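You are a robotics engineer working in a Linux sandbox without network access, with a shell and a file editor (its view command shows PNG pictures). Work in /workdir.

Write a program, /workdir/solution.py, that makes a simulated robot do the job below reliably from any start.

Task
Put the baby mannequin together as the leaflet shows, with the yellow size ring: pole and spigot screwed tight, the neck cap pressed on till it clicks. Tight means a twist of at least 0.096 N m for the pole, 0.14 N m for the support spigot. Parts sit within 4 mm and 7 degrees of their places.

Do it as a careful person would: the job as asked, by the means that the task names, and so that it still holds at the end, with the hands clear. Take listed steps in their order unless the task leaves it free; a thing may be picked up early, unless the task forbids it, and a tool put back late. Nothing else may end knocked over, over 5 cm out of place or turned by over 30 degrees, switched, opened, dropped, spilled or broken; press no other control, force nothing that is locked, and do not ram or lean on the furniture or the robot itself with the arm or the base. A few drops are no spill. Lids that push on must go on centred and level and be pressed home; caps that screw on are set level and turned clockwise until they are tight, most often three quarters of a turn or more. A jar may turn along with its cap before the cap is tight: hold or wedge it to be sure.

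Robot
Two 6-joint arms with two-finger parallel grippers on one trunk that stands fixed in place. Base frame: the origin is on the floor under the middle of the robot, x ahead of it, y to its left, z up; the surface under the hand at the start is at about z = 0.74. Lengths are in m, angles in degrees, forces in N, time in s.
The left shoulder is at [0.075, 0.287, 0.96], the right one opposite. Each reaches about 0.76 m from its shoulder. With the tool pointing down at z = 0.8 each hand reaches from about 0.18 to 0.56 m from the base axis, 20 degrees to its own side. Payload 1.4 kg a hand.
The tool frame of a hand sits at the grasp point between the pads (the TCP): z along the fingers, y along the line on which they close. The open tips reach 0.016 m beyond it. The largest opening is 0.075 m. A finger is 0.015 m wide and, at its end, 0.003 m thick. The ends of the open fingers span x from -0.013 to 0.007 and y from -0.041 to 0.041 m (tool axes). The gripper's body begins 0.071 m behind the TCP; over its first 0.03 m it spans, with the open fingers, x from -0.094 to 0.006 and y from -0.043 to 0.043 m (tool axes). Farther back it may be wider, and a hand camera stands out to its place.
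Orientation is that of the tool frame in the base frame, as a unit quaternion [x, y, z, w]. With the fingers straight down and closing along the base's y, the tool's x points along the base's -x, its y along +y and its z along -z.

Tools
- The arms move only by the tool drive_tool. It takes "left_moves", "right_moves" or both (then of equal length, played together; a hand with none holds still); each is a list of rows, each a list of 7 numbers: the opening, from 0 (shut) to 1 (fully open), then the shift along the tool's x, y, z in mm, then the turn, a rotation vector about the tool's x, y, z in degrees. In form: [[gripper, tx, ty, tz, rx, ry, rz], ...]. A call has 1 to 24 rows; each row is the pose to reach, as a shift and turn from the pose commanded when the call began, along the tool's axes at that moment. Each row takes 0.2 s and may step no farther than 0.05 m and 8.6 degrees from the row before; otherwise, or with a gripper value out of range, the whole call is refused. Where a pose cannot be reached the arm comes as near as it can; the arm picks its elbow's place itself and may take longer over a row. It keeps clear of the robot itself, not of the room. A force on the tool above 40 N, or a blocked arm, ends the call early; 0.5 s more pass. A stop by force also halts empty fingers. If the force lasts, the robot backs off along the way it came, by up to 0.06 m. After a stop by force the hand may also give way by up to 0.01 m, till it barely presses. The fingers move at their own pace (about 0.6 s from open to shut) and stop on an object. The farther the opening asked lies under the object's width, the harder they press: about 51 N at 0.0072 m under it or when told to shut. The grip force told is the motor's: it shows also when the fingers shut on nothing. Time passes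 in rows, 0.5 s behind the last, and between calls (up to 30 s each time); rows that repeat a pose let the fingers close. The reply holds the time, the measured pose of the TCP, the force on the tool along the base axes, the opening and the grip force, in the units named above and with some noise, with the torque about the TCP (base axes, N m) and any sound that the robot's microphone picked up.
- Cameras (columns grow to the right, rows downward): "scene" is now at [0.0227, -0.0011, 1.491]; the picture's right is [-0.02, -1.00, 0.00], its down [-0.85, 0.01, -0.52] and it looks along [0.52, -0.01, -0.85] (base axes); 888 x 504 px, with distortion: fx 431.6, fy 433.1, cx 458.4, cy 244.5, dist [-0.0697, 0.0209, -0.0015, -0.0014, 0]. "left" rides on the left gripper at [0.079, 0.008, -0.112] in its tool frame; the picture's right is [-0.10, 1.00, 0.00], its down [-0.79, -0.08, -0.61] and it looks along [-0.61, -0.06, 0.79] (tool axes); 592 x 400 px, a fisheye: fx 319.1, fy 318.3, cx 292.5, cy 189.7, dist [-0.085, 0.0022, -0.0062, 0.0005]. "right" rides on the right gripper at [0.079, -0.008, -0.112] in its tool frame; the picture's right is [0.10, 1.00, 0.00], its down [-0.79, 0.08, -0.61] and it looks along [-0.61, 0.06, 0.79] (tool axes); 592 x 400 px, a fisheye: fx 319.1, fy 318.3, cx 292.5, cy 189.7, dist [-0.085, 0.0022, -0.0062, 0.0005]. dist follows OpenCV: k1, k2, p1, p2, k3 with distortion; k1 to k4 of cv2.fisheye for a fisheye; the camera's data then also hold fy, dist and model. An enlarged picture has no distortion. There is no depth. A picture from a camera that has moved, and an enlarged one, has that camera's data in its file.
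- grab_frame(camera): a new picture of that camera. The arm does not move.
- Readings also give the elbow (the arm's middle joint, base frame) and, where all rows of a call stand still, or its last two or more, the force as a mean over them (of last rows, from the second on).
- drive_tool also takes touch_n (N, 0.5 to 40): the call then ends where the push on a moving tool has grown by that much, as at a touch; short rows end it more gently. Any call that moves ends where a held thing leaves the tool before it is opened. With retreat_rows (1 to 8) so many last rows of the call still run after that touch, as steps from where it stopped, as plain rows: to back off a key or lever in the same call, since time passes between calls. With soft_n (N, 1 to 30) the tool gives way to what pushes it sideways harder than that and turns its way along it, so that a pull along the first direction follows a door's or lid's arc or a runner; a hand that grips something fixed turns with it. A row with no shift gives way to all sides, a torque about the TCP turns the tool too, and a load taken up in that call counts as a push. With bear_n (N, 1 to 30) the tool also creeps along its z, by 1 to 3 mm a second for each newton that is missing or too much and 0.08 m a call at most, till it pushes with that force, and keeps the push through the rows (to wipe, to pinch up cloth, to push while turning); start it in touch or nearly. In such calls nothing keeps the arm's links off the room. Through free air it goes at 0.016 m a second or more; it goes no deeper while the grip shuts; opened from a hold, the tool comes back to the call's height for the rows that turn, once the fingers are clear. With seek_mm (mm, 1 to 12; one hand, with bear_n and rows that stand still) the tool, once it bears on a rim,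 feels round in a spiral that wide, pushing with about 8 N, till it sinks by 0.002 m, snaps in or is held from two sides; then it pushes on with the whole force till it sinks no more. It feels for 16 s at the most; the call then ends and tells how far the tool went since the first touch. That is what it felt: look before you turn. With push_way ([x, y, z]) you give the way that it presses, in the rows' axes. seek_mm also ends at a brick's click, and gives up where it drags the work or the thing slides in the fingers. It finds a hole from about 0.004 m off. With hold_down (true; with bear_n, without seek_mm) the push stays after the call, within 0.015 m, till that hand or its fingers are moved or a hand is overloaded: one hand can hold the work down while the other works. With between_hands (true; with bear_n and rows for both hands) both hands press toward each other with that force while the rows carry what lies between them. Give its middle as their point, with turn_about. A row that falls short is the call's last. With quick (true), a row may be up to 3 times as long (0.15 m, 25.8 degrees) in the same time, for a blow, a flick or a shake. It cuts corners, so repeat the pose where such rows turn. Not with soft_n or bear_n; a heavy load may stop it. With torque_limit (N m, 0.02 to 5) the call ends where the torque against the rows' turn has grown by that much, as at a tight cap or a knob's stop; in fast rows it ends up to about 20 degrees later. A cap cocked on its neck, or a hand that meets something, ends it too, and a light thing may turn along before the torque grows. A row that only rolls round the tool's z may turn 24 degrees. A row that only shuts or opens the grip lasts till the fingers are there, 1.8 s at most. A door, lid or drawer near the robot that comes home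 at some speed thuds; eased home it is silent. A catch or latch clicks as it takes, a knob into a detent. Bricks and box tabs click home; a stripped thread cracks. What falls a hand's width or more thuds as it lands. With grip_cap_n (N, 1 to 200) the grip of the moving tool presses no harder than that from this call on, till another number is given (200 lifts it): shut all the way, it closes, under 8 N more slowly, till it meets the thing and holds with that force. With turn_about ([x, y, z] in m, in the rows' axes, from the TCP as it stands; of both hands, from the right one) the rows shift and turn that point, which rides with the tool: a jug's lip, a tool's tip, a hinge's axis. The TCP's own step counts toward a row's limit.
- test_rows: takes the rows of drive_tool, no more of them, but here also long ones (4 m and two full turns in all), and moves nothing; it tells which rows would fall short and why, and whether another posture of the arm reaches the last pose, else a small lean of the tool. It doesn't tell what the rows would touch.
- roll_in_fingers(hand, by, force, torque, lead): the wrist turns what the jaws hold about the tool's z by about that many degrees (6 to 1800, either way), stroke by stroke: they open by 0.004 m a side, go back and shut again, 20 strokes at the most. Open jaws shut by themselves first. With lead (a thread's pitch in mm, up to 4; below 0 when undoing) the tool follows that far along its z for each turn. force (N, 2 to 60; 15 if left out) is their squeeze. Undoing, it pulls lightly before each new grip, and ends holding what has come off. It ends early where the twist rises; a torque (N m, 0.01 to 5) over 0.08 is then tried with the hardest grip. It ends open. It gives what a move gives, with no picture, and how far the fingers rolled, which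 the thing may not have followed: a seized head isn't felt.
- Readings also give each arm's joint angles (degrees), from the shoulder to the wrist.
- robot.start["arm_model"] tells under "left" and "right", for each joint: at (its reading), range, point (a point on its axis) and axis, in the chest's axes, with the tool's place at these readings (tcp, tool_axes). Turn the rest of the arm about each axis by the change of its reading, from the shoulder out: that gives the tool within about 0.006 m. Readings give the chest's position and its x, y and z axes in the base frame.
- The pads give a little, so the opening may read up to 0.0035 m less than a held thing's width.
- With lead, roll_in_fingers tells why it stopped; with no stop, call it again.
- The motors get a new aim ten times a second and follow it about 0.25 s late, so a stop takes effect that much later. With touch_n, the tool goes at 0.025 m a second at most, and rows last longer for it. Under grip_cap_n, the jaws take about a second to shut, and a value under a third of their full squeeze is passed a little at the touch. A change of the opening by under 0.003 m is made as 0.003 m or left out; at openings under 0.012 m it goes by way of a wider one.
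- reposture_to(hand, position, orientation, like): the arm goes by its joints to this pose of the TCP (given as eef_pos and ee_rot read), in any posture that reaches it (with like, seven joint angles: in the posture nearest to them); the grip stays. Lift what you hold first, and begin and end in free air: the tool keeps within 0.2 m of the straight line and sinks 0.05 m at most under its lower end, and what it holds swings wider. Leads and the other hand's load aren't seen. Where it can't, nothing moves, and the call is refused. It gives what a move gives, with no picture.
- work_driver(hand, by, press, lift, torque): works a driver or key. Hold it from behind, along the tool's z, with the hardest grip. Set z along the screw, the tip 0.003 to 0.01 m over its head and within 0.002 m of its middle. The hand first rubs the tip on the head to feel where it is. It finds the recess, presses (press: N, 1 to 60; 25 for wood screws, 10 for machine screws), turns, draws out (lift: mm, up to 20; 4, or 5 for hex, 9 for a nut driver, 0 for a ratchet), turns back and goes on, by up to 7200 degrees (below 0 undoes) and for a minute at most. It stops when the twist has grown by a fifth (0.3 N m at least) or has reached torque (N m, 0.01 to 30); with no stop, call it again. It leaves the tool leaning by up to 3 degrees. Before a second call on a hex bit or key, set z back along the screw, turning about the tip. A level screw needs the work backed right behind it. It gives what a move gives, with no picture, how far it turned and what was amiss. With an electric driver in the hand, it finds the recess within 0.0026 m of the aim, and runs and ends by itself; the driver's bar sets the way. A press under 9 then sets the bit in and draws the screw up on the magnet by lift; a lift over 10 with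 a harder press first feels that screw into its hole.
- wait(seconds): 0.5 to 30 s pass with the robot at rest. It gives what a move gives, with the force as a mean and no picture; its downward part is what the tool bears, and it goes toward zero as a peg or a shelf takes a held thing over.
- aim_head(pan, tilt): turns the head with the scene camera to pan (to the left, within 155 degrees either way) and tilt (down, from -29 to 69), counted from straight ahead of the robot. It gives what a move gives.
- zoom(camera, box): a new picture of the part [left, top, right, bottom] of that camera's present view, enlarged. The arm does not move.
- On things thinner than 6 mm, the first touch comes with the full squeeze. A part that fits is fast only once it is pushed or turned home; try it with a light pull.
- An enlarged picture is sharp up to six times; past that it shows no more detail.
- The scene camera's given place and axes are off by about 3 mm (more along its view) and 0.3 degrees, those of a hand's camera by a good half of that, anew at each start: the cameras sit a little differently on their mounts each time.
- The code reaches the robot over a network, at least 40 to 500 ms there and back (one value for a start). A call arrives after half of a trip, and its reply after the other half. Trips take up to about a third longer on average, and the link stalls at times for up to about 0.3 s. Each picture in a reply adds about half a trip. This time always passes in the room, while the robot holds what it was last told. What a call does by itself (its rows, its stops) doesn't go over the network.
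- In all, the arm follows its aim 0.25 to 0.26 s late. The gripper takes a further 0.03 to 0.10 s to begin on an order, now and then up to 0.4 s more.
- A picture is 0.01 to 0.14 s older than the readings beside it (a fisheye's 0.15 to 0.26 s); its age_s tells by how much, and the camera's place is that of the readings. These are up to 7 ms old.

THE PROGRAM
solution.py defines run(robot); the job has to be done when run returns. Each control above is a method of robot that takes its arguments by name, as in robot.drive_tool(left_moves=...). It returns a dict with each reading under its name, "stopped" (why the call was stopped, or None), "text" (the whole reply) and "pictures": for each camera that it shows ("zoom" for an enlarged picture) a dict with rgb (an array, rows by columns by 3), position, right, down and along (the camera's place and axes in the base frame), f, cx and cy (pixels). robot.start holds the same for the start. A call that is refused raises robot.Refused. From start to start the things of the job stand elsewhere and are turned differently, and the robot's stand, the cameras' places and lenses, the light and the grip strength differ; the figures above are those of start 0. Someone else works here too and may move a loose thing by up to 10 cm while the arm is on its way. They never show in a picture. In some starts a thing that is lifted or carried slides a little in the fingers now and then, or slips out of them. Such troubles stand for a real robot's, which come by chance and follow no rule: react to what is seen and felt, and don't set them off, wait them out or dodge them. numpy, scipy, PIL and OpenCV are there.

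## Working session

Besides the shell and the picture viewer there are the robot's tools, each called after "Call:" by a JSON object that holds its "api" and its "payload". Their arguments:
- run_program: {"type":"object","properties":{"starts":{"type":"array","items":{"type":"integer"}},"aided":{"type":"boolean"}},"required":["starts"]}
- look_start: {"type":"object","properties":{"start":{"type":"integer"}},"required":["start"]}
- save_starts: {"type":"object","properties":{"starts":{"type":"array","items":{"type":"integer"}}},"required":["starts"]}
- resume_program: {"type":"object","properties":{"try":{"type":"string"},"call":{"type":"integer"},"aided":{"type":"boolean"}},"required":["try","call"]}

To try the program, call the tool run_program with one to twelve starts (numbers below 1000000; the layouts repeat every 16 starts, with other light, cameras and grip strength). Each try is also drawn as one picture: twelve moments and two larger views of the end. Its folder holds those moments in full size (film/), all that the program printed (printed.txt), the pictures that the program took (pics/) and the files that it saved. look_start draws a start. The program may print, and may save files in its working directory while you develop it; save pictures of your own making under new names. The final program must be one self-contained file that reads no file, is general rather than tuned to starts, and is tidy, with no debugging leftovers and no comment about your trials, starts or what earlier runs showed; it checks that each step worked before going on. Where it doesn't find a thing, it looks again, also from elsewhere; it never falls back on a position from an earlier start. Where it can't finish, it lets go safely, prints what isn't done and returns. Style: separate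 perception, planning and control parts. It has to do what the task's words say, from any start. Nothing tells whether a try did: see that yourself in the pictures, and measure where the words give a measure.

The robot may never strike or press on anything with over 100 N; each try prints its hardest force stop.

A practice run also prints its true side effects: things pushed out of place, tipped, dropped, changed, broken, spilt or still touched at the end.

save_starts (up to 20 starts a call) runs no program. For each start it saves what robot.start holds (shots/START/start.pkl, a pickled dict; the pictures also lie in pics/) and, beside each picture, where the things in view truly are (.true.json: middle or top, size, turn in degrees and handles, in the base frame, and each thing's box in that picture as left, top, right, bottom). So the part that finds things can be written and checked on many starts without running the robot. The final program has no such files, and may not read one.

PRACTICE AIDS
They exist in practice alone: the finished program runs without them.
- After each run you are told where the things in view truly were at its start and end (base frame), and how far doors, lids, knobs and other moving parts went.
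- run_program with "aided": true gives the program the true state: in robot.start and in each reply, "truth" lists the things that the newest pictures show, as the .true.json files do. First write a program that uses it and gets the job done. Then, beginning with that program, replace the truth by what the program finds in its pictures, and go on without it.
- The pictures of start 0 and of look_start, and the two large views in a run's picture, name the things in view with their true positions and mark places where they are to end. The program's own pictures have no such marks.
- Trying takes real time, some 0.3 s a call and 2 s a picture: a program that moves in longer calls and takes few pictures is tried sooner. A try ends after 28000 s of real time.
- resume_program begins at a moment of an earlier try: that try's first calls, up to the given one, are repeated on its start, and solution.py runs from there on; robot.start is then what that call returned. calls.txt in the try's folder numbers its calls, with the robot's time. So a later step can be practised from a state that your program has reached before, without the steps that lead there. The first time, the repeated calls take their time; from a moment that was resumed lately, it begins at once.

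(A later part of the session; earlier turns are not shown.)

```bash
cd /workdir && cat src/52_grasps.py src/53_joints.py src/55_plans.py
```

```text
# ======================================================================================
# Planning: how the parts can lie and be held
# ======================================================================================

def spins(count):
    return poses(rotations(UP, np.arange(count) * 2 * np.pi / count), np.zeros(3))


class Grasps:
    """Tool poses in a part's frame, each with its width and cost, and the part's symmetry."""
    SPARE = 10 * MM
    BACKS = np.array([0, 0.015, 0.045])

    def __init__(self, name, symmetry, rows):
        tree = cKDTree(cloud(SHAPES[name]))

        def fits(T, width, _):
            tool = tool_balls(width + self.SPARE)
            centres = apply(T, tool[:, :3] - self.BACKS[:, None, None] * UP)
            return (tree.query(centres, distance_upper_bound=0.04)[0] - tool[:, 3]).min() > MM

        self.T, self.width, self.cost = (np.array(column) for column in zip(*[r for r in rows if fits(*r)]))
        self.opening = np.minimum(self.width + self.SPARE, OPEN)
        self.spins = spins(symmetry)

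    def including(self, T, width):
        """The same with one more grasp at the end."""
        more = copy.copy(self)
        more.T, more.width, more.cost = np.r_[self.T, [T]], np.r_[self.width, width], np.r_[self.cost, 0]
        more.opening = np.minimum(more.width + self.SPARE, OPEN)
        return more


def grasp(azimuth, tilt, point, beyond, width, cost, sideways=False, at=np.eye(4)):
    """The fingers lean so about a point of the part, and end so far below it or beside it (mm)."""
    R = leaning(azimuth * DEG, tilt * DEG)
    way = (np.sign(tilt) * heading(azimuth * DEG) if sideways else -UP) @ R
    depth = ((FINGER[-3:, 1:3] * way[0] + FINGER[-3:, :1] * way[2]).max() + way[0] - beyond) / way[2]
    T = at @ pose(R, np.array(point) * MM) @ shift((MM, 0, -np.clip(depth, 3, 14) * MM))
    return T, width * MM, cost


def round_grasps(width, height, beyond, tilts, azimuths=(0,)):
    return [grasp(azimuth, tilt, (0, 0, height), beyond, width, (tilt / 60) ** 2)
            for azimuth in azimuths for tilt in tilts]


def side_grasps(width, height, sizes, cost=0.0):
    return [grasp(0, tilt, (0, 0, height), beyond, width, ((size - 45) / 60) ** 2 + cost + shallow, True)
            for size in sizes for tilt in (size, -size) for beyond, shallow in ((width / 2 - 2, 0), (4, 1))]


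def rod_grasps(width, length, butt):
    """From the top or the side near the top end; else by the butt, or between the two ends."""
    across = [pose(rot(EX * way * np.pi / 2), UP * length / 2 * MM) for way in (1, -1)]
    return (round_grasps(width, 38, 12, (0, 15, 30))
            + side_grasps(width, 36, (45, 52, 60, 70, 80, 90, 100, 110, 120, 135))
            + side_grasps(butt, 12, (45, 60, 90, 120, 135), 1.0)
            + [(T @ shift((MM, 0, -depth * MM)), length * MM, 2.0 + depth / 20) for T in across for depth in (10, 12.5)])


def tenon_grasps(z):
    return [grasp(azimuth, tilt, (0, 0, z + 13), 9.5, width, (tilt / 70) ** 2)
            for azimuth, width in ((0, 28), (90, 50)) for tilt in range(-60, 61, 5)]


def limb_grasps():
    rows = []
    for z, cost in ((10, 1), (-10, 0), (-40, 0), (-70, 0), (-92, 1)):
        x, a, b = (np.interp(z, LIMB[:, 3], column) for column in LIMB[:, :3].T)
        at = pose(rot(EY * -15 * DEG), (x * MM, 0, z * MM))
        rows += [grasp(roll, tilt, (0, 0, 0), beyond, 2 * np.hypot(a * np.sin(roll * DEG), b * np.cos(roll * DEG)),
                       ((size - 90) / 70) ** 2 + cost + shallow, True, at)
                 for roll in range(0, 360, 15) for size in range(36, 145, 18) for tilt in (size, -size)
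                 for beyond, shallow in ((9, 0), (4, 1.5))]
    return rows


GRASPS = {name: Grasps(name, symmetry, rows) for name, symmetry, rows in (
    ("foot", 24, round_grasps(23.6, 19, 7, range(-30, 46, 15))),
    ("cover", 24, round_grasps(54, 7, 5.5, (-45, -30, -15, 0, 15, 30, 38, 45))),
    ("yellow", 24, round_grasps(34, 11, 7.5, (-45, -30, -15, 0, 15, 30, 38, 45))),
    ("pole", 24, rod_grasps(18, 66, 18)),
    ("spigot", 24, rod_grasps(20, 54, 26.8)),
    ("hip", 2, tenon_grasps(110.3)),
    ("waist", 2, tenon_grasps(70.3)),
    ("chest", 2, round_grasps(29.8, 127, 9, range(-60, 66, 5), range(0, 180, 15))),
    ("arm", 1, limb_grasps()),
    ("neck", 24, round_grasps(54, 22, 11, range(-60, 66, 5))),
    ("cap", 24, round_grasps(24, 21, 8.5, range(-60, 66, 5))))}

# ======================================================================================
# Planning: how the parts go together
# ======================================================================================

class Joint:
    """A part goes straight down onto its host: heights in mm, in the host's frame.

    mouth is where the two first meet, lip the height of that spot on the part, seat the height
    of the part's origin when it is home, and bite how deep it must be to count as entered.
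    """

    def __init__(self, host, mouth, seat, bite, within, lip=0.0, ways=0, force=4.0, aside=0.0, hook=(0, 0)):
        self.host, self.ways, self.force = host, ways, force
        self.tilt, self.offset = hook[0] * DEG, hook[1] * MM
        self.bite, self.within = bite * MM, within * MM
        self.lip = np.array([0, 0, lip]) * MM
        self.seat = shift(np.array([aside, 0, seat]) * MM)
        self.travel = (mouth - seat - lip) * MM
        self.rise = self.travel + (lip + 20) * MM


JOINTS = {
    "cover": Joint("foot", 22, 10, 4, 0.5, hook=(9, 1.8)),
    "pole": Joint("foot", 33, 27, 3, 0.4, force=2.5, hook=(9, 0.8)),
    "yellow": Joint("pole", 55, 0, 4, 0.5, force=1.5, hook=(10, 1.8)),
    "spigot": Joint("pole", 66, 60, 3, 0.4, force=2.5, hook=(9, 0.8)),
    "hip": Joint("spigot", 54, -20, 7, 0.8, lip=40),
    "waist": Joint("hip", 134.3, 110.3, 7, 0.8, ways=2),
    "chest": Joint("waist", 94.3, 70.3, 7, 0.8, ways=2),
    "arm": Joint("chest", 85, 54, 7, 0.3, ways=2, aside=76.3, force=2, hook=(-7, 2.0)),
    "neck": Joint("chest", 137, 115.3, 6.5, 0.7),
    "cap": Joint("neck", 43, 34, 2.5, 0.4),
}
ORDER = tuple(JOINTS)
# For the screwed parts: the twist that counts as tight (N m), and the height at which they are turned.
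THREADS = {"pole": (0.096, 42 * MM), "spigot": (0.14, 13 * MM)}
PITCH, TURNS = 1.25 * MM, 4


def seats(name, host):
    """The poses in which a part is home on its host; the hip is to face the robot."""
    T = host.world() @ (spins(2) if name == "arm" else spins(1)) @ JOINTS[name].seat
    return poses(rot(UP * np.pi / 2), T[:, :3, 3]) if name == "hip" else T

# ======================================================================================
# Planning: which hand takes a part, how, and by which stops and hand-overs
# ======================================================================================

class Site:
    """A place of a part, and what it costs each hand to hold the part there by each grasp."""

    def __init__(self, rooms, grasps, T, rise=0.04, extra=0.0):
        self.rooms, self.grasps, self.T, self.rise = rooms, grasps, T, rise
        lies = len(grasps.spins) > 2 and abs(T[2, 2]) < 0.9
        self.spins = turn(UP * np.arctan2(T[2, 1], T[2, 0]) * lies) @ grasps.spins
        self.tools = T @ self.spins @ grasps.T[:, None]
        self.costs = np.full((2, *self.tools.shape[:2]), np.inf)
        self.checked = np.zeros(self.costs.shape[:2], bool)
        up = self.tools[..., 2, :]
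        fingers = up[..., :3] @ FINGER_BALLS[:, :3].T - FINGER_BALLS[:, 3] - up[..., 1:2] * FINGER_BALLS[:, 1]
        fingers -= np.abs(up[..., 1:2]) * (grasps.opening[:, None, None] / 2 + FINGER_BALLS[:, 1])
        palm = up[..., :3] @ PALM_BALLS[:, :3].T - PALM_BALLS[:, 3]
        clear = np.minimum(fingers.min(-1), palm.min(-1) - 3 * MM) + up[..., 3] > TABLE_Z + 0.5 * MM
        for costs, room in zip(self.costs, rooms):
            margin = room.hand.margin(room.hand.rough(self.stations(self.tools[clear]))).min(-1)
            costs[clear] = np.where(margin > 2 * DEG, 4 * np.exp(-margin / (6 * DEG)), np.inf)
        self.costs += (grasps.cost / 2 + extra)[:, None]

    def stations(self, tools):
        """The poses that a hand passes here: at the grasp, backed off, and raised."""
        backed = [tools @ shift(UP * -back) for back in Grasps.BACKS]
        return np.stack(backed + [shift(UP * self.rise) @ tools], -3)

    def check(self, h, g):
        """Adds the cost of coming near other things."""
        usable, room = np.isfinite(self.costs[h, g]), self.rooms[h]
        actual = room.hand.rough(self.stations(self.tools[g, usable]))
        gaps = room.gaps(actual, tool_balls(self.grasps.opening[g]))[1].min(-1)
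        self.costs[h, g, usable] += np.where(gaps > 1.5 * MM, 4 * np.exp(-gaps.clip(0) / (4 * MM)), np.inf)
        self.checked[h, g] = True

    def least(self):
        """The cost of the best way to hold the part here."""
        while True:
            h, g, _ = np.unravel_index(self.costs.argmin(), self.costs.shape)
            if self.checked[h, g] or np.isinf(self.costs.min()):
                return self.costs.min()
            self.check(h, g)

    def shun(self, h, T, cost):
        """Makes the tool poses near this one dearer."""
        near = norm(self.tools[..., :3, 3] - T[:3, 3]) < 0.02
        self.costs[h] += np.where(near & ((self.tools[..., :3, :3] * T[:3, :3]).sum((-1, -2)) > 2.9), cost, 0)

    def only(self, h):
        """The part is in this hand already, by the last of the grasps."""
        self.costs[:], self.checked[:] = np.inf, True
        self.costs[h, -1, 0], self.spins = 0, [np.eye(4)]

    def spin(self, h, g):
        return self.spins[self.costs[h, g].argmin()]


class Hold:
    """A hand and its grasp: the tool's pose in the part's frame."""

    def __init__(self, hand, T, width):
        self.hand, self.T, self.width = hand, T, width


class Plan:
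    """The holds by which a part gets to the goal: one of the poses asked for, or else a stop on the table."""

    def __init__(self, cost=np.inf, holds=(), goal=None, final=False):
        self.cost, self.holds, self.goal, self.final = cost, holds, goal, final


class Nudge:
    """The best pose from which shut fingers, their tips at a given point, shove a part by so much."""
    WAY = np.linspace(0, 1, 6)
    ANGLES = np.mgrid[-60:61:15, 10:71:7.5, -110:111:22].reshape(3, -1) * DEG
    TIP = UP * 0.015

    def __init__(self, room, body, move, tip):
        self.hand, self.worth = hand, _ = room.hand, -np.inf
        self.inside = norm((tip - body.middle())[:2]) < MM
        self.move = move + unit(move) * 6 * MM
        tools = poses(leaning(*self.ANGLES[:2]) @ rotations(UP, self.ANGLES[2]), tip) @ shift(-self.TIP)
        stations = [tools @ shift(UP * -Grasps.BACKS[-1])] + [shift(self.move * t) @ tools for t in self.WAY]
        actual = hand.rough(np.stack(stations, 1))
        margin = hand.margin(actual).min(1)
        usable = np.flatnonzero(margin > 2 * DEG)
        if not self.inside:
            own = Room(hand, room.table, [body]).gaps(actual[usable, :2], tool_balls(0))[1]
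            usable = usable[(own.min(1) > 3 * MM) & (own[:, 1] < 9 * MM)]
        low, gaps = (a.min(1) for a in room.gaps(actual[usable], tool_balls(0)))
        worth = np.minimum(gaps / (6 * MM), margin[usable] / (5 * DEG)).clip(0, 3) - 2 * self.ANGLES[1, usable]
        worth[np.minimum(gaps, low + MM) < 3 * MM] = -np.inf
        if len(usable):
            self.worth, self.tool = worth.max() + self.inside, tools[usable[worth.argmax()]]

    @staticmethod
    def tips(body, move):
        """Where the tips may begin: in a ring's hole, or behind the part."""
        points, way, middle = apply(body.world(), cloud(body.shape)), unit(move), body.middle()
        if body.name in RINGS:
            return [np.r_[middle[:2], points[:, 2].max() - 4 * MM]]
        behind = ((middle - points) @ way)[np.abs((points - middle) @ np.cross(UP, way)) < 8 * MM].max()
        return [middle - way * (behind + more * MM) - UP * 3 * MM for more in (9, 16, 26)]


def tools_gap(A, B, opening):
    """The gap between two tools at these poses, the second also on its way there."""
    tool = tool_balls(opening)
    first, second = apply(A, tool[:, :3]), apply(B, tool[:, :3] - Grasps.BACKS[:, None, None] * UP)
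    return (norm(first[:, None, None] - second) - tool[:, 3, None, None] - tool[:, 3]).min()


class Planner:
    STOP_COST, HARD = 3.5, 5.0

    def __init__(self, cell):
        self.cell = cell
        self.tried = []
        random = np.random.default_rng(0)
        self.in_air = poses(Rotation.random(12000, random).as_matrix(),
                            random.uniform((0.33, -0.4, 0.86), (0.55, 0.4, 1.15), (12000, 3)))

    def room(self, hand, without=(), extra=(), alone=False):
        """The obstacles for a hand; alone leaves out the other arm."""
        other = self.cell.other(hand)
        bodies = [b for b in self.cell.things if hand.tool not in b.chain() and b not in without] + list(extra)
        centres, radii = other.balls(other.actual(), tool_balls(other.width))
        return Room(hand, self.cell.table, bodies, None if alone else np.c_[centres, radii])

    def rooms(self, without=(), extra=()):
        return [self.room(hand, without, extra, True) for hand in self.cell.hands]

    def site(self, rooms, grasps, T, *more):
        site = Site(rooms, grasps, T, *more)
        for hand, tool in self.tried:
            site.shun(self.cell.hands.index(hand), tool, 1.5)
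        return site

    def free_places(self, body, count=6, away=None):
        """Poses in which a part can rest on the table, near both hands and with room round it."""
        table, foot = self.cell.table, self.cell.named("foot")[0]
        spare = table.spare([b for b in self.cell.things if b is not body and not self.cell.holder_of(b)])
        spots = np.mgrid[0.34:0.64:0.01, -0.5:0.5:0.01, 0:1].reshape(3, -1).T
        plain = body.name not in LYING + tuple(SYMMETRY)
        rests = (spins(1 if plain else 12)[:, None] @ np.array(RESTS[body.name][::2])).reshape(-1, 4, 4)
        rims = [apply(T, cloud(body.shape, body.shape.radius / 3)) for T in rests]
        room = np.array([spare[table.index(spots[:, None] + rim)].min(1) for rim in rims])
        worth = room.max(0).clip(0, 0.06) + room.mean(0).clip(0, 0.06) - 0.25 * norm(spots - (0.43, 0, 0))
        worth[(room.max(0) < 0.012) | (table.inside[table.index(spots)] < 0.05)] = -np.inf
        worth -= 0.03 * (norm((spots - foot.middle())[:, :2]) < 0.13 + body.shape.radius)
        if away is not None:
            worth[norm((spots - away)[:, :2]) < 0.12 + body.shape.radius] = -np.inf
        places = []
        for _ in range(count):
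            i = worth.argmax()
            if np.isfinite(worth[i]):
                places += list(shift(spots[i] + MM * UP) @ rests[room[:, i] > max(0.01, 0.5 * room[:, i].max())])
                worth[norm(spots - spots[i]) < 0.09] = -np.inf
        return places

    def landing_place(self, hand):
        """A pose on the table where a hand can leave its load: at rest, or else as it hangs."""
        body, table, room = hand.load, self.cell.table, self.room(hand)
        plan = self.plan(body, self.free_places(body), stops=False)
        if len(plan.holds) == 1:
            return plan.goal
        spots = np.mgrid[0.33:0.64:0.01, -0.55:0.55:0.01, 0:1].reshape(3, -1).T
        spare = table.spare([b for b in self.cell.things if b is not body])[table.index(spots)]
        lowest = min(body.lowest(), (apply(hand.tool.T, tool_balls(OPEN)[:, :3])[:, 2] - tool_balls(OPEN)[:, 3]).min())
        moves = poses(np.eye(3), spots - body.middle() * (1, 1, 0) + UP * (TABLE_Z - lowest))
        actual = hand.rough(moves @ hand.tool.T)
        usable = np.flatnonzero(hand.margin(actual) > 3 * DEG)
        if not len(usable):
            raise Trouble(f"found no place for the {body.name}")
        worth = np.minimum(spare[usable] - body.shape.radius, room.gaps(actual[usable], tool_balls(OPEN))[1])
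        return moves[usable[worth.argmax()]] @ body.world()

    def foot_place(self, foot):
        """A pose of the foot where the hands can work much better on it than now, if there is one."""
        table, here = self.cell.table, foot.world()[:3, 3]
        spots = here + np.mgrid[-0.2:0.1:0.005, -0.2:0.2:0.005, 0:1].reshape(3, -1).T
        spare = table.spare([b for b in self.cell.things if b is not foot])[table.index(spots)] - foot.shape.radius
        near, far = np.sort([norm((spots - hand.base()[:3, 3])[:, :2]) for hand in self.cell.hands], 0)
        worth = spare.clip(0, 0.03) - 2 * (near - 0.43).clip(0) - 0.4 * (far - 0.45).clip(0) - 0.04 * norm(spots - here)
        best = np.where(spare > 0.007, worth, -np.inf).argmax()
        if spare[best] > 0.007 and worth[best] > worth[norm(spots - here).argmin()] + 0.02:
            return shift(spots[best] - here + MM * UP) @ foot.world()
        return None

    def plan(self, body, goals, rise=0.04, stops=True):
        """The cheapest way to bring a part to one of the goal poses, as far as its first stop."""
        rooms, grasps, hand = self.rooms([body]), GRASPS[body.name], self.cell.holder_of(body)
        if hand:
            grasps = grasps.including(inv(body.T), hand.width + 2 * MM)
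        source = self.site(rooms, grasps, body.world())
        if hand:
            source.only(self.cell.hands.index(hand))
        if np.isinf(source.least()) or not len(goals):
            return Plan()
        limb = body.name == "arm"
        unsteady = grasps.cost / 2 + np.abs(grasps.T[:, 2, 3] + 0.01) / 0.025 * limb
        ends = [self.site(rooms, grasps, T, rise, unsteady * stops) for T in goals]
        plan = self.chain(source, [], ends, limb and stops)
        if stops and plan.cost > self.STOP_COST + (7 if limb else 1.5):
            places = self.free_places(body, 2 if limb else 6)
            plan = self.chain(source, [self.site(rooms, grasps, T) for T in places], ends, limb)
        return plan

    def chain(self, source, stops, ends, may_pass):
        """Searches a graph of sites and holds; clearance is checked only where the best chain passes."""
        sites, grasps, hands = [source, *stops, *ends], source.grasps, self.cell.hands
        reached = np.array([np.isfinite(site.costs).any(-1) for site in sites])
        h, g = np.nonzero(reached[0] | reached[-len(ends):].any(0))
        n, held = len(sites), grasps.T[g]
        graph = np.full((n + len(g), n + len(g)), np.inf)
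        if may_pass:
            facing = held[:, :3, 2] @ held[:, :3, 2].T
            fit = (cdist(held[:, :3, 3], held[:, :3, 3]) > 0.045) & (facing < 0.1) & (h[:, None] != h)
            graph[n:, n:] = np.where(fit, self.STOP_COST + facing + grasps.cost[g, None] + grasps.cost[g], np.inf)

        def enter(s):
            costs = sites[s].costs[h, g].min(-1) + 1e-3
            graph[n:, s] = costs + self.STOP_COST * (s <= len(stops))
            graph[s, n:] = costs if s <= len(stops) else np.inf

        def sound(s, node):
            way = h[node - n], g[node - n]
            if sites[s].checked[way]:
                return True
            sites[s].check(*way)
            enter(s)
            return False

        def passable(a, b):
            first, second = (Hold(hands[h[k - n]], held[k - n], 0) for k in (a, b))
            if tools_gap(first.T, second.T, OPEN) > 0.012 and self.meeting(first, second, source.rooms) is not None:
                return True
            alike = [(np.abs(held - hold.T).max((1, 2)) < 0.05) & (h == h[k - n]) for hold, k in ((first, a), (second, b))]
            graph[n:, n:][np.ix_(*alike)] += 0.5
            graph[a, b] = np.inf
            return False

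        for s in range(n):
            enter(s)
        for _ in range(1500):
            totals, before = dijkstra(graph, indices=0, return_predecessors=True)
            path = [n - len(ends) + totals[n - len(ends):n].argmin()]
            if not np.isfinite(totals[path[0]]):
                break
            while path[0]:
                path.insert(0, before[path[0]])
            steps = list(zip(path, path[1:]))
            if (all([sound(*sorted(step)) for step in steps if min(step) < n])
                    and all(passable(*step) for step in steps if min(step) >= n)):
                ways = [(h[k - n], g[k - n]) for k in itertools.takewhile(lambda k: k >= n, path[1:])]
                site, spin = sites[path[len(ways) + 1]], source.spin(*ways[0])
                holds = [Hold(hands[i], spin @ grasps.T[k], grasps.width[k]) for i, k in ways]
                return Plan(totals[path[-1]], holds, site.T @ site.spin(*ways[-1]) @ inv(spin), site in ends)
        return Plan()

    def meeting(self, first, second, rooms):
        """A pose of a part in free air where it can pass from one hold to the other, if there is one."""
        tools = [(hold.hand, hold.T @ shift(UP * -back)) for back in (0, 0.06) for hold in (first, second)]
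        places, margins = self.in_air, np.full(len(self.in_air), np.inf)
        for hand, T in tools:
            margins = np.minimum(margins, hand.margin(hand.rough(places @ T)))
            places, margins = places[margins > 5 * DEG], margins[margins > 5 * DEG]
        if not len(places):
            return None
        postures = [(hand, hand.rough(places @ T)) for hand, T in tools]
        gaps = np.min([rooms[self.cell.hands.index(hand)].gap(q, PALM_BALLS) for hand, q in postures], 0)
        (a, r), (b, s) = (hand.balls(q, PALM_BALLS) for hand, q in postures[:2])
        gaps = np.minimum(gaps, (norm(a[:, :, None] - b[:, None]) - r[:, None] - s).min((1, 2)))
        body = np.min([room.tree.query(places[:, :3, 3])[0] for room in rooms], 0) - 0.11
        worth = np.min([gaps / 0.04, body / 0.02, margins / (20 * DEG)], 0)
        best = (worth - (places[:, 2, 3] - TABLE_Z)).argmax()
        return places[best] if worth[best] > 0.35 else None

    def effort(self, body, rooms, T=None):
        """What it costs to take a part where it lies, or in another pose."""
        return self.site(rooms, GRASPS[body.name], body.world() if T is None else T).least()

    def later_rooms(self, body):
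        """The obstacles as they will be when it is this part's turn."""
        ghosts, hosts = [], {b.name: b for b in self.cell.things if b.parent or b.name == "foot"}
        earlier = [name for name in ORDER[:ORDER.index(body.name)] if name not in hosts and name != "arm"]
        for name in earlier:
            hosts[name] = Body(name, SHAPES[name], seats(name, hosts[JOINTS[name].host])[0])
            ghosts.append(hosts[name])
        return self.rooms([body] + [b for b in self.cell.things if b.name in earlier], ghosts)

    def hindrance(self, body):
        """A loose part that has to be moved before this one can be taken, if there is one."""
        near = [b for b in self.cell.things if b.name in JOINTS and b.parent is None and b is not body
                and norm(b.middle() - body.middle()) < 0.2 + b.shape.radius]
        near.sort(key=lambda b: norm(b.middle() - body.middle()))
        eye = body.middle() + 3 * UP
        owners = first_hit(eye, unit(apply(body.world(), sample_of(body.shape)[0]) - eye), [body] + near)[2]
        covered = np.bincount(owners[owners > 0] - 1, minlength=len(near)) / len(owners)
        if covered.max(initial=0) > 0.12:
            return near[covered.argmax()]
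        now = self.effort(body, self.rooms([body]))
        tests = [lambda group: self.effort(body, self.rooms([body, *group])) < now - 2] * bool(now > self.HARD)
        if np.isinf(now) and not (tests[0](near) or self.nudge(body)):
            tests.append(lambda group: self.nudge(body, group))
        for helps in tests:
            if near and helps(near):
                groups = [[b] for b in near] + list(itertools.combinations(near, 2)) + [near]
                return next(group[0] for group in groups if helps(group))
        return None

    def nudge(self, body, without=()):
        """For a part that no hand can take: how shut fingers can shove it to where one can."""
        table, rooms, T = self.cell.table, self.rooms([body, *without]), body.world()
        spare = table.spare([b for b in self.cell.things if b not in (body, *without)])
        points = apply(T, sample_of(body.shape)[0])
        points = points[spare[table.index(points)] > 6 * MM]
        moves = [heading(a * DEG) * length for a in range(60, 301, 15) for length in (0.04, 0.07, 0.1)]
        moves = [m for m in moves if spare[table.index(points + m * Nudge.WAY[:, None, None])].min(initial=1) > 0]
        costs = np.array([self.effort(body, rooms, shift(m) @ T) + 15 * norm(m) for m in moves])
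        for i in np.argsort(costs)[:np.isfinite(costs).sum()]:
            best = max((Nudge(room, body, moves[i], tip) for room in rooms for tip in Nudge.tips(body, moves[i])),
                       key=lambda nudge: nudge.worth)
            if np.isfinite(best.worth):
                return best
        return None

    def next_part(self, name):
        """The part of this name that goes on next, and the poses in which it is home."""
        cell, joint = self.cell, JOINTS[name]
        done = cell.mounted(name)
        bodies = [b for b in cell.named(name) if b not in done]
        goals = [T for T in seats(name, cell.mounted(joint.host)[0])
                 if all(norm((T - b.world())[:3, 3]) > 0.02 for b in done)]
        if not bodies:
            raise Trouble(f"the {name} is not to be seen")
        if len(goals) == 1 and len(bodies) == 1:
            return bodies[0], goals
        costs = np.array([[min(self.plan(b, [T], joint.rise).cost, 40) for T in goals] for b in bodies])
        others = costs[::-1, ::-1] if costs.shape == (2, 2) else 0
        note("  pairings", costs.tolist())
        i, k = np.unravel_index((1.1 * costs + others).argmin(), costs.shape)
        return bodies[i], [goals[k]]

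    def vantage(self, spots, views):
        """The hand and posture from which a hand's camera sees these spots best, and from a new side."""
        random, offers = np.random.default_rng(len(views)), []
        spots, eyes = random.permutation(spots)[:150], np.array([view.eye() for view in views])
        before = unit(spots[:, None] - eyes)
        shown = np.stack([view.shows(view.project(spots)) & self.in_sight(view.eye(), spots) for view in views], 1)
        for room in [self.room(hand) for hand in self.cell.hands]:
            azimuth, tilt, roll, *place = random.uniform((-1.5, -0.9, -2, 0.3, -0.7, 0.88),
                                                         (1.5, 0.9, 2, 0.75, 0.7, 1.15), (8000, 6)).T
            tools = poses(leaning(azimuth, tilt) @ rotations(UP, roll), np.transpose(place))
            tools = tools[room.hand.margin(room.hand.rough(tools)) > 6 * DEG]
            cameras, actual = tools @ room.hand.mount, room.hand.rough(tools)
            rays = spots - cameras[:, None, :3, 3]
            local = unit(rays) @ cameras[:, :3, :3]
            ahead = (local[..., 2] > 0.75) & (local[..., 1] > -0.45) & (local[..., 1] < 0.05)
            novelty = 1 - (np.einsum("csk,svk->csv", unit(rays), before) * shown).max(-1).clip(0.8, 1)
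            worth = ahead * (novelty + 0.01) / np.maximum(norm(rays), 0.25) ** 2
            best = np.argsort(-worth.sum(1))[:150]
            for i in best[room.gap(actual[best], tool_balls(OPEN)) > 0.035][:60:2]:
                offers.append((worth[i] @ self.in_sight(cameras[i, :3, 3], spots), room.hand, actual[i]))
        if not offers:
            raise Trouble("found no place to look from")
        return max(offers, key=lambda offer: offer[0])[1:]

    def in_sight(self, eye, spots):
        return first_hit(eye, unit(spots - eye), self.cell.things)[0] > norm(spots - eye)

    def opening(self, hold, body):
        """The opening that leaves the fingers the most room on both of their sides."""
        room, tool = self.room(hold.hand, [body], alone=True), body.world() @ hold.T
        actual = hold.hand.rough(np.array([tool @ shift(UP * -back) for back in Grasps.BACKS]))
        actual = np.where(np.isfinite(actual), actual, hold.hand.actual())

        def worth(opening):
            table, things = room.gaps(actual, tool_balls(opening))
            return min(table.min() + 5 * MM, things.min(), (opening - hold.width) / 2) + opening / 100

        return max(np.minimum(hold.width + np.array([10, 14, 18, 24]) * MM, OPEN), key=worth)

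    def strokes(self, body, point):
        """The hand and the first and last azimuth of the widest turn about an upright axis."""
        best = (0, None, 0, 0)
        for room in self.rooms(body.chain()):
            hand, radial = room.hand, point - room.hand.base()[:3, 3]
            azimuths = np.arctan2(radial[1], radial[0]) + np.arange(-120, 121, 5) * DEG
            actual = hand.rough(poses(leaning(azimuths, 0 * azimuths), point + UP * [[[0]], [[0.025]]]))
            margin = hand.margin(actual).min(0)
            usable = margin > 4 * DEG
            usable[usable] = room.gaps(actual[0, usable], tool_balls(0.042))[1] > 8 * MM
            for a, b in np.flatnonzero(np.diff(np.r_[0, usable, 0])).reshape(-1, 2):
                worth = (b - a) + np.median(margin[a:b]) / DEG / 4
                best = max(best, (worth, hand, azimuths[b - 1], azimuths[a]), key=lambda offer: offer[0])
        if best[2] - best[3] < 40 * DEG:
            raise Trouble(f"no hand can turn the {body.name}")
        return best[1:]
```

```bash
cd /workdir && cat src/60_motion.py src/65_insert.py
```

```text
# ======================================================================================
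# Control: moving the arms
# ======================================================================================

class Drive:
    """Moves one arm, making up for the friction and the softness of its joints."""
    STIFFNESS = np.array([80, 80, 80, 10, 10, 10.0])
    PLAY = np.array([0.35, 1.4, 1.0, 1.35, 1.0, 1.05]) * DEG
    TAP = np.array([0.75, 1.8, 1.55, 1.7, 1.25, 1.2]) * DEG

    def __init__(self, cell, hand):
        self.cell, self.hand = cell, hand
        self.aim, self.drift, self.grip = hand.q.copy(), np.zeros(6), 1.0
        self.taps, self.play = np.array([self.TAP, self.TAP]), self.PLAY.copy()

    def rows(self, rows, **options):
        hand = self.hand
        reply = self.cell.call("drive_tool", **{hand.name + "_moves": rows}, **options)
        heard(reply)
        if reply["stopped"]:
            self.aim = hand.q.copy()
        if hand.load and hand.width < 4 * MM:
            lost = hand.load
            self.cell.forget(lost)
            raise Trouble(f"the {lost.name} has slipped out of the fingers")
        if reply["stopped"]:
            raise Stopped(f"the {hand.name} arm was stopped: {reply['stopped']}")
        return reply

    def sag(self, q):
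        return self.drift - self.hand.load_torque(q) / self.STIFFNESS

    def command(self, postures, **options):
        """Sends the motors through these postures, one a row."""
        postures = np.clip(postures, self.hand.linkage.low, self.hand.linkage.high)
        marks = [self.aim]
        for q in postures:
            step = twist(inv(self.hand.told(marks[-1])) @ self.hand.told(q))
            count = int(max(norm(step[:3]) / 0.046, norm(step[3:]) / (8 * DEG))) + 1
            marks += list(np.linspace(marks[-1], q, count + 1)[1:])
        for i in range(1, len(marks), 24):
            back = inv(self.hand.told(self.aim))
            steps = [twist(back @ self.hand.told(q)) for q in marks[i:i + 24]]
            reply = self.rows([[self.grip, *(s[:3] / MM).tolist(), *(s[3:] / DEG).tolist()] for s in steps],
                              **options)
            self.aim = marks[i:i + 24][-1]
        return reply

    def led(self, marks):
        """The aims that take the joints through these postures, each led by its friction."""
        lead, leads = np.zeros(6), []
        for step in np.diff(marks, axis=0):
            lead = np.clip(lead + step / (0.15 * DEG), -1, 1)
            leads.append(lead * self.play)
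        return np.array([q + self.sag(q) for q in marks[1:]]) + leads, leads[-1]

    def follow(self, postures, pace=0.03, free=True, **options):
        """Moves through read postures by so much a row."""
        marks = [self.hand.q]
        for q in postures:
            step = twist(inv(self.hand.told(marks[-1])) @ self.hand.told(q))
            size = max(norm(step[:3]), 0.22 * norm(step[3:]), 0.15 * np.abs(q - marks[-1]).max())
            marks += list(np.linspace(marks[-1], q, int(size / pace) + 2)[1:])
        aims, lead = self.led(np.array(marks))
        reply = self.command([*aims, aims[-1], aims[-1], aims[-1] - lead], **options)
        if "out of reach" in reply["text"]:
            self.sync()
        elif free:
            miss = np.clip(marks[-1] - self.hand.q, -0.8 * DEG, 0.8 * DEG)
            self.play = np.clip(self.play + 0.3 * miss * lead / self.play, 0.5 * self.PLAY, 1.7 * self.PLAY)

    def straight(self, T, pace, start=None):
        start = self.hand.tool.T if start is None else start
        step = twist(inv(start) @ T)
        count = int(max(norm(step[:3]), 0.22 * norm(step[3:])) / pace) + 1
        return [self.hand.solve(blend(start, T, t)) for t in np.arange(1, count + 1) / count]

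    def line(self, T, pace=0.01, **options):
        """Moves the tool straight to a true pose."""
        self.follow(self.straight(T, pace), 1.5 * pace, **options)

    def reach(self, T, point=(0, 0, 0), within=2.5 * MM, pace=0.01, **options):
        """Moves straight to a true pose, and once more where this point ends too far off."""
        for _ in range(2):
            self.line(T, pace, **options)
            if norm(apply(T, point) - apply(self.hand.tool.T, point)) < within:
                break

    def retreat(self, move, free=True):
        """Moves the tool straight by so much, or as far that way as it can go."""
        for share in (1, 0.7, 0.4):
            T = shift(move * share) @ self.hand.tool.T
            if self.hand.margin(self.hand.rough(T)) > 0:
                return self.line(T, free=free)

    def tap(self, wanted):
        """Moves the joints by small angles with one short pulse, and learns how hard that takes."""
        before, joints = self.hand.q, np.arange(6)
        way = np.sign(wanted) * (np.abs(wanted) > 0.03 * DEG)
        side = (way > 0).astype(int)
        size = self.taps[side, joints] + np.minimum(np.abs(wanted), 0.8 * DEG) / 0.6
        rest = before + self.sag(before)
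        self.command([rest + way * size, rest + wanted.clip(-0.3 * DEG, 0.3 * DEG) * np.abs(way)])
        went = (self.hand.q - before) * way
        seen = np.where(went > 0.07 * DEG, size - went / 0.6, np.maximum(size, self.taps[side, joints] + 0.15 * DEG))
        self.taps[side, joints] += np.abs(way) * 0.75 * (seen - self.taps[side, joints])
        self.taps = self.taps.clip(0.4 * self.TAP, 1.7 * self.TAP)

    def trim(self, T, point=(0, 0, 0), within=1.0 * MM, tries=8):
        """Taps the joints till this point of the tool is near its place in the true pose."""
        for _ in range(tries):
            miss = apply(T, point) - apply(self.hand.tool.T, point)
            askew = rotvec(T[:3, :3] @ self.hand.tool.T[:3, :3].T)
            if norm(miss) < within and norm(askew) < 1.2 * DEG:
                return True
            A = self.hand.jacobian(point) / np.repeat([0.3 * MM, 0.5 * DEG], 3)[:, None]
            b = np.r_[miss / (0.3 * MM), askew / (0.5 * DEG)]
            self.tap(np.linalg.solve(A.T @ A + np.diag((np.array([1, 0.6, 0.6, 2, 2, 2]) * DEG / 4) ** -2), A.T @ b))
        return False

    def landing(self, point, mouth):
        """Lowered by the shoulder alone: the turn to the mouth's level, the miss there, its slopes."""
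        J = self.hand.jacobian(point)[:3]
        gap = mouth - apply(self.hand.tool.T, point)
        slant = J[:2, 1] / J[2, 1]
        return gap[2] / J[2, 1], gap[:2] - slant * gap[2], J[:2] - np.outer(slant, J[2])

    def steer(self, point, mouth, within=0.25 * MM, tries=10):
        """Taps the finer joints till the shoulder's arc would take the point to the mouth."""
        ease = np.array([0.2, 0, 0.05, 1, 1, 0.5])
        for _ in range(tries):
            _, miss, A = self.landing(point, mouth)
            if norm(miss) < within or norm(miss) > 10 * MM:
                return norm(miss) < within
            self.tap(ease * (A.T @ np.linalg.solve((A * ease) @ A.T, miss)))
        return False

    def force_aim(self, point, force):
        """What to add to the motors' aim so that this point of the tool pushes with a force."""
        return self.hand.jacobian(point)[:3].T @ force / self.STIFFNESS

    def lower(self, point, mouth, depth, force=4.0):
        """Lowers the point by the shoulder alone, till it is so deep in the mouth or bears on it."""
        q, level = self.hand.q, mouth[2] - depth
        extra = self.force_aim(point, -force * UP)
        rest = q + self.sag(q) + np.clip(extra / 2, -0.55 * self.play, 0.55 * self.play)
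        rest[1] = (q + self.sag(q))[1] + self.play[1]
        travel, done = self.landing(point, mouth)[0], -0.5 * DEG
        for share in (0.3, 0.65, 1.0):
            goal = travel + share * max(extra[1], 1.2 * DEG)
            steps = np.linspace(done, goal, int(abs(goal - done) / (0.2 * DEG)) + 2)[1:]
            self.command([rest + np.eye(6)[1] * s for s in [*steps, goal]])
            done = goal
            if apply(self.hand.tool.T, point)[2] < level:
                return True
        return False

    def push(self, point, force, path=(), sway=np.zeros(3), pace=1.2 * MM):
        """Pushes with a force while heading through true poses, swaying by a force meanwhile."""
        q, start, marks = self.hand.q, self.hand.tool.T, []
        extra = self.force_aim(point, force)
        for T in path:
            marks += self.straight(T, pace, start)
            start = T
        if marks:
            aims = self.led(np.array([q, *marks]))[0]
        else:
            aims = np.tile(q + self.sag(q) + np.eye(6)[1] * np.sign(extra[1]) * self.play[1],
                           (int(norm(force) / 2) + 2, 1))
        rows = np.arange(1, len(aims) + 1)[:, None]
        aims = aims + extra * np.minimum(2 * rows / norm(force), 1) + self.force_aim(point, sway) * np.sin(rows * np.pi / 3)
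        rest = aims[-1] - self.force_aim(point, sway) * np.sin(len(aims) * np.pi / 3)
        return self.command([*aims, rest])

    def sync(self):
        """Makes the motors' aim known again, in free air."""
        T = self.hand.told(self.hand.q)
        self.aim = self.hand.q.copy()
        return self.cell.call("reposture_to", hand=self.hand.name, position=T[:3, 3].tolist(),
                              orientation=Rotation.from_matrix(T[:3, :3]).as_quat().tolist(),
                              like=np.insert(self.aim / DEG, 2, 0).tolist())

    def relax(self):
        return self.command([self.hand.q + self.sag(self.hand.q)] * 2)

    def set_grip(self, opening, **options):
        self.grip = float(np.clip(opening / OPEN, 0, 1))
        self.rows([[self.grip, 0, 0, 0, 0, 0, 0]], **options)


class Insertion:
    """Brings the part in a hand down onto its host, till it has this pose in the host's frame."""
    HOVER = 7 * MM

    def __init__(self, drive, host, seat):
        self.cell, self.hand, self.drive = drive.cell, drive.hand, drive
        self.body, self.host, self.joint = self.hand.load, host, JOINTS[self.hand.load.name]
        self.seat = seat
        if not self.joint.ways:
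            turned = inv(host.world()) @ self.body.world()
            self.seat = pose(rot(swing(turned[:3, 2], UP)) @ turned[:3, :3], seat[:3, 3])
        self.inward = unit((self.hand.base() - host.world())[:3, 3] * (1, 1, 0))
        self.side = self.across = None
        self.take_side(max(self.sides(), key=self.take_side))

    def sides(self):
        """The sides from which the part may be drawn to the mouth."""
        if self.joint.ways and self.joint.tilt:
            return [way * unit((self.host.world() @ self.seat)[:3, 1] * (1, 1, 0)) for way in (1, -1)]
        return spins(8)[:, :3, :3] @ self.inward

    def take_side(self, side):
        """Gives how well this side suits the arm: best is that of its shoulder."""
        self.side, self.across = side, np.cross(UP, side)
        tools = np.array([self.tool(UP * height, self.joint.tilt) for height in (2 * self.HOVER, -self.HOVER)])
        return min(self.hand.margin(self.hand.rough(tools)).min() / DEG, 4) + side @ self.inward

    def lip(self):
        return apply(self.body.T, self.joint.lip)

    def mouth(self):
        return apply(self.host.world() @ self.seat, self.joint.lip) + UP * self.joint.travel

    def gap(self):
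        return apply(self.hand.tool.T, self.lip()) - self.mouth()

    def tool(self, gap, tilt=0.0):
        """The tool's pose with the part's lip so far from the mouth, dipping on the chosen side."""
        R = rot(self.across * tilt) @ (self.host.world() @ self.seat)[:3, :3]
        return pose(R, self.mouth() + gap) @ shift(-self.joint.lip) @ inv(self.body.T)

    def look(self, reach=2.5 * MM, from_head=False):
        cell, body, hand = self.cell, self.body, self.hand
        point, limb = apply(body.world(), self.joint.lip), body.name == "arm"
        views = [cell.view(hand), cell.view(hand, point, 0.1 if limb else max(0.08, 2 * body.shape.radius))]
        if from_head or limb or body.shape.radius > 0.085:
            views.append(cell.view(None, point, 0.1 if limb else 2 * body.shape.radius + 0.06))
        cell.confirm(views, [body, self.host.chain()[-1]], [hand], reach)

    def look_anew(self):
        """Looks after a touch, which may have moved the part in the fingers, and its host."""
        for body in [self.body, *self.cell.family(self.host)]:
            body.unsettle()
        self.look(5 * MM, True)

    def entered(self):
        return self.gap()[2] < -self.joint.bite

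    def hover(self, aim):
        """Holds the part over its mouth, so that lowering it by the shoulder lands it at the aim."""
        drive, joint = self.drive, self.joint
        J = self.hand.jacobian(self.lip())[:3, 1]
        for _ in range(3):
            if not 0 < self.gap()[2] < 2 * self.HOVER or norm(drive.landing(self.lip(), self.mouth() + aim)[1]) > 6 * MM:
                drive.reach(self.tool(aim + J / J[2] * self.HOVER, joint.tilt), self.lip(), 3 * MM)
            self.look()
            gaps(self, "hover")
            if norm(drive.landing(self.lip(), self.mouth() + aim)[1]) < 1.4 * joint.within:
                break
            drive.steer(self.lip(), self.mouth() + aim, joint.within)

    def hook(self):
        """Draws the tilted part over the rim till it catches and sinks."""
        for pull in (1.5, 2.5, 3.5, 4.5):
            gap = self.gap()
            if self.entered() or gap @ self.side < -2.5 * MM:
                break
            path = [self.tool(gap - self.side * 2.5 * MM - UP * 1.5 * MM, self.joint.tilt)]
            self.drive.push(self.lip(), -pull * self.side - 1.5 * UP, path, 2 * self.across, 0.5 * MM)
            gaps(self, "drawn")

    def stir(self):
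        for way in (self.across, self.side):
            if not self.entered():
                self.drive.push(self.lip(), -2 * UP, [self.tool(self.gap() - UP * 4 * MM)], 3 * way, 0.4 * MM)
                gaps(self, "stirred")

    def withdraw(self):
        if self.hand.load and self.gap()[2] < self.HOVER:
            T = shift(UP * (0.012 - self.gap()[2])) @ self.hand.tool.T
            self.drive.reach(T, self.lip(), 4 * MM, 0.004, free=False)

    def enter(self, aside):
        joint = self.joint
        aim = self.side * joint.offset + aside
        self.drive.reach(self.tool(aim + UP * 1.3 * self.HOVER, joint.tilt), self.lip(), 6 * MM)
        self.hover(aim)
        self.drive.lower(self.lip(), self.mouth() + aim, min(joint.bite, 4 * MM) if joint.tilt else joint.bite, 3.0)
        gaps(self, "lowered")
        if joint.tilt:
            self.hook()
        if not joint.tilt or joint.ways:
            self.stir()
        return self.entered()

    def left_to_go(self):
        return self.gap()[2] + self.joint.travel

    def settle(self):
        """Rights the part and pushes it down to its seat; tells whether it got there."""
        joint, gap = self.joint, self.gap()
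        path = [self.tool(gap * (1, 1, 0) + UP * max(gap[2] - 3 * MM, -joint.travel))] if joint.tilt else []
        self.drive.push(self.lip(), -0.5 * UP, path + [self.tool(-UP * (joint.travel + MM))], pace=2.5 * MM)
        gaps(self, "slid")
        if self.body.name == "cap":
            return self.press()
        for way in (self.across, self.side):
            if self.left_to_go() > 2.5 * MM:
                self.drive.push(self.lip(), -joint.force * UP, [self.tool(-UP * joint.travel)], 1.5 * way, 1.5 * MM)
                gaps(self, "pushed")
        self.drive.relax()
        self.look_anew()
        gaps(self, "seen")
        return self.left_to_go() < 3 * MM and norm(self.gap()[:2]) < 3 * MM

    def press(self):
        """Presses harder and harder till there is a click."""
        clicks = self.cell.clicks
        for force in (8, 14, 20, 26, 32):
            if self.cell.clicks == clicks:
                with contextlib.suppress(Stopped):
                    self.drive.push(self.lip(), -force * UP)
                gaps(self, f"pressed {force}")
        self.drive.relax()
        return self.cell.clicks > clicks

    def run(self):
        try:
            for aside in (0, 0.8, -0.8):
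                self.look_anew()
                if self.enter(self.across * aside * MM) and self.settle():
                    return
                self.withdraw()
        except Trouble:
            self.withdraw()
            raise
        raise Trouble(f"the {self.body.name} does not go on")
```

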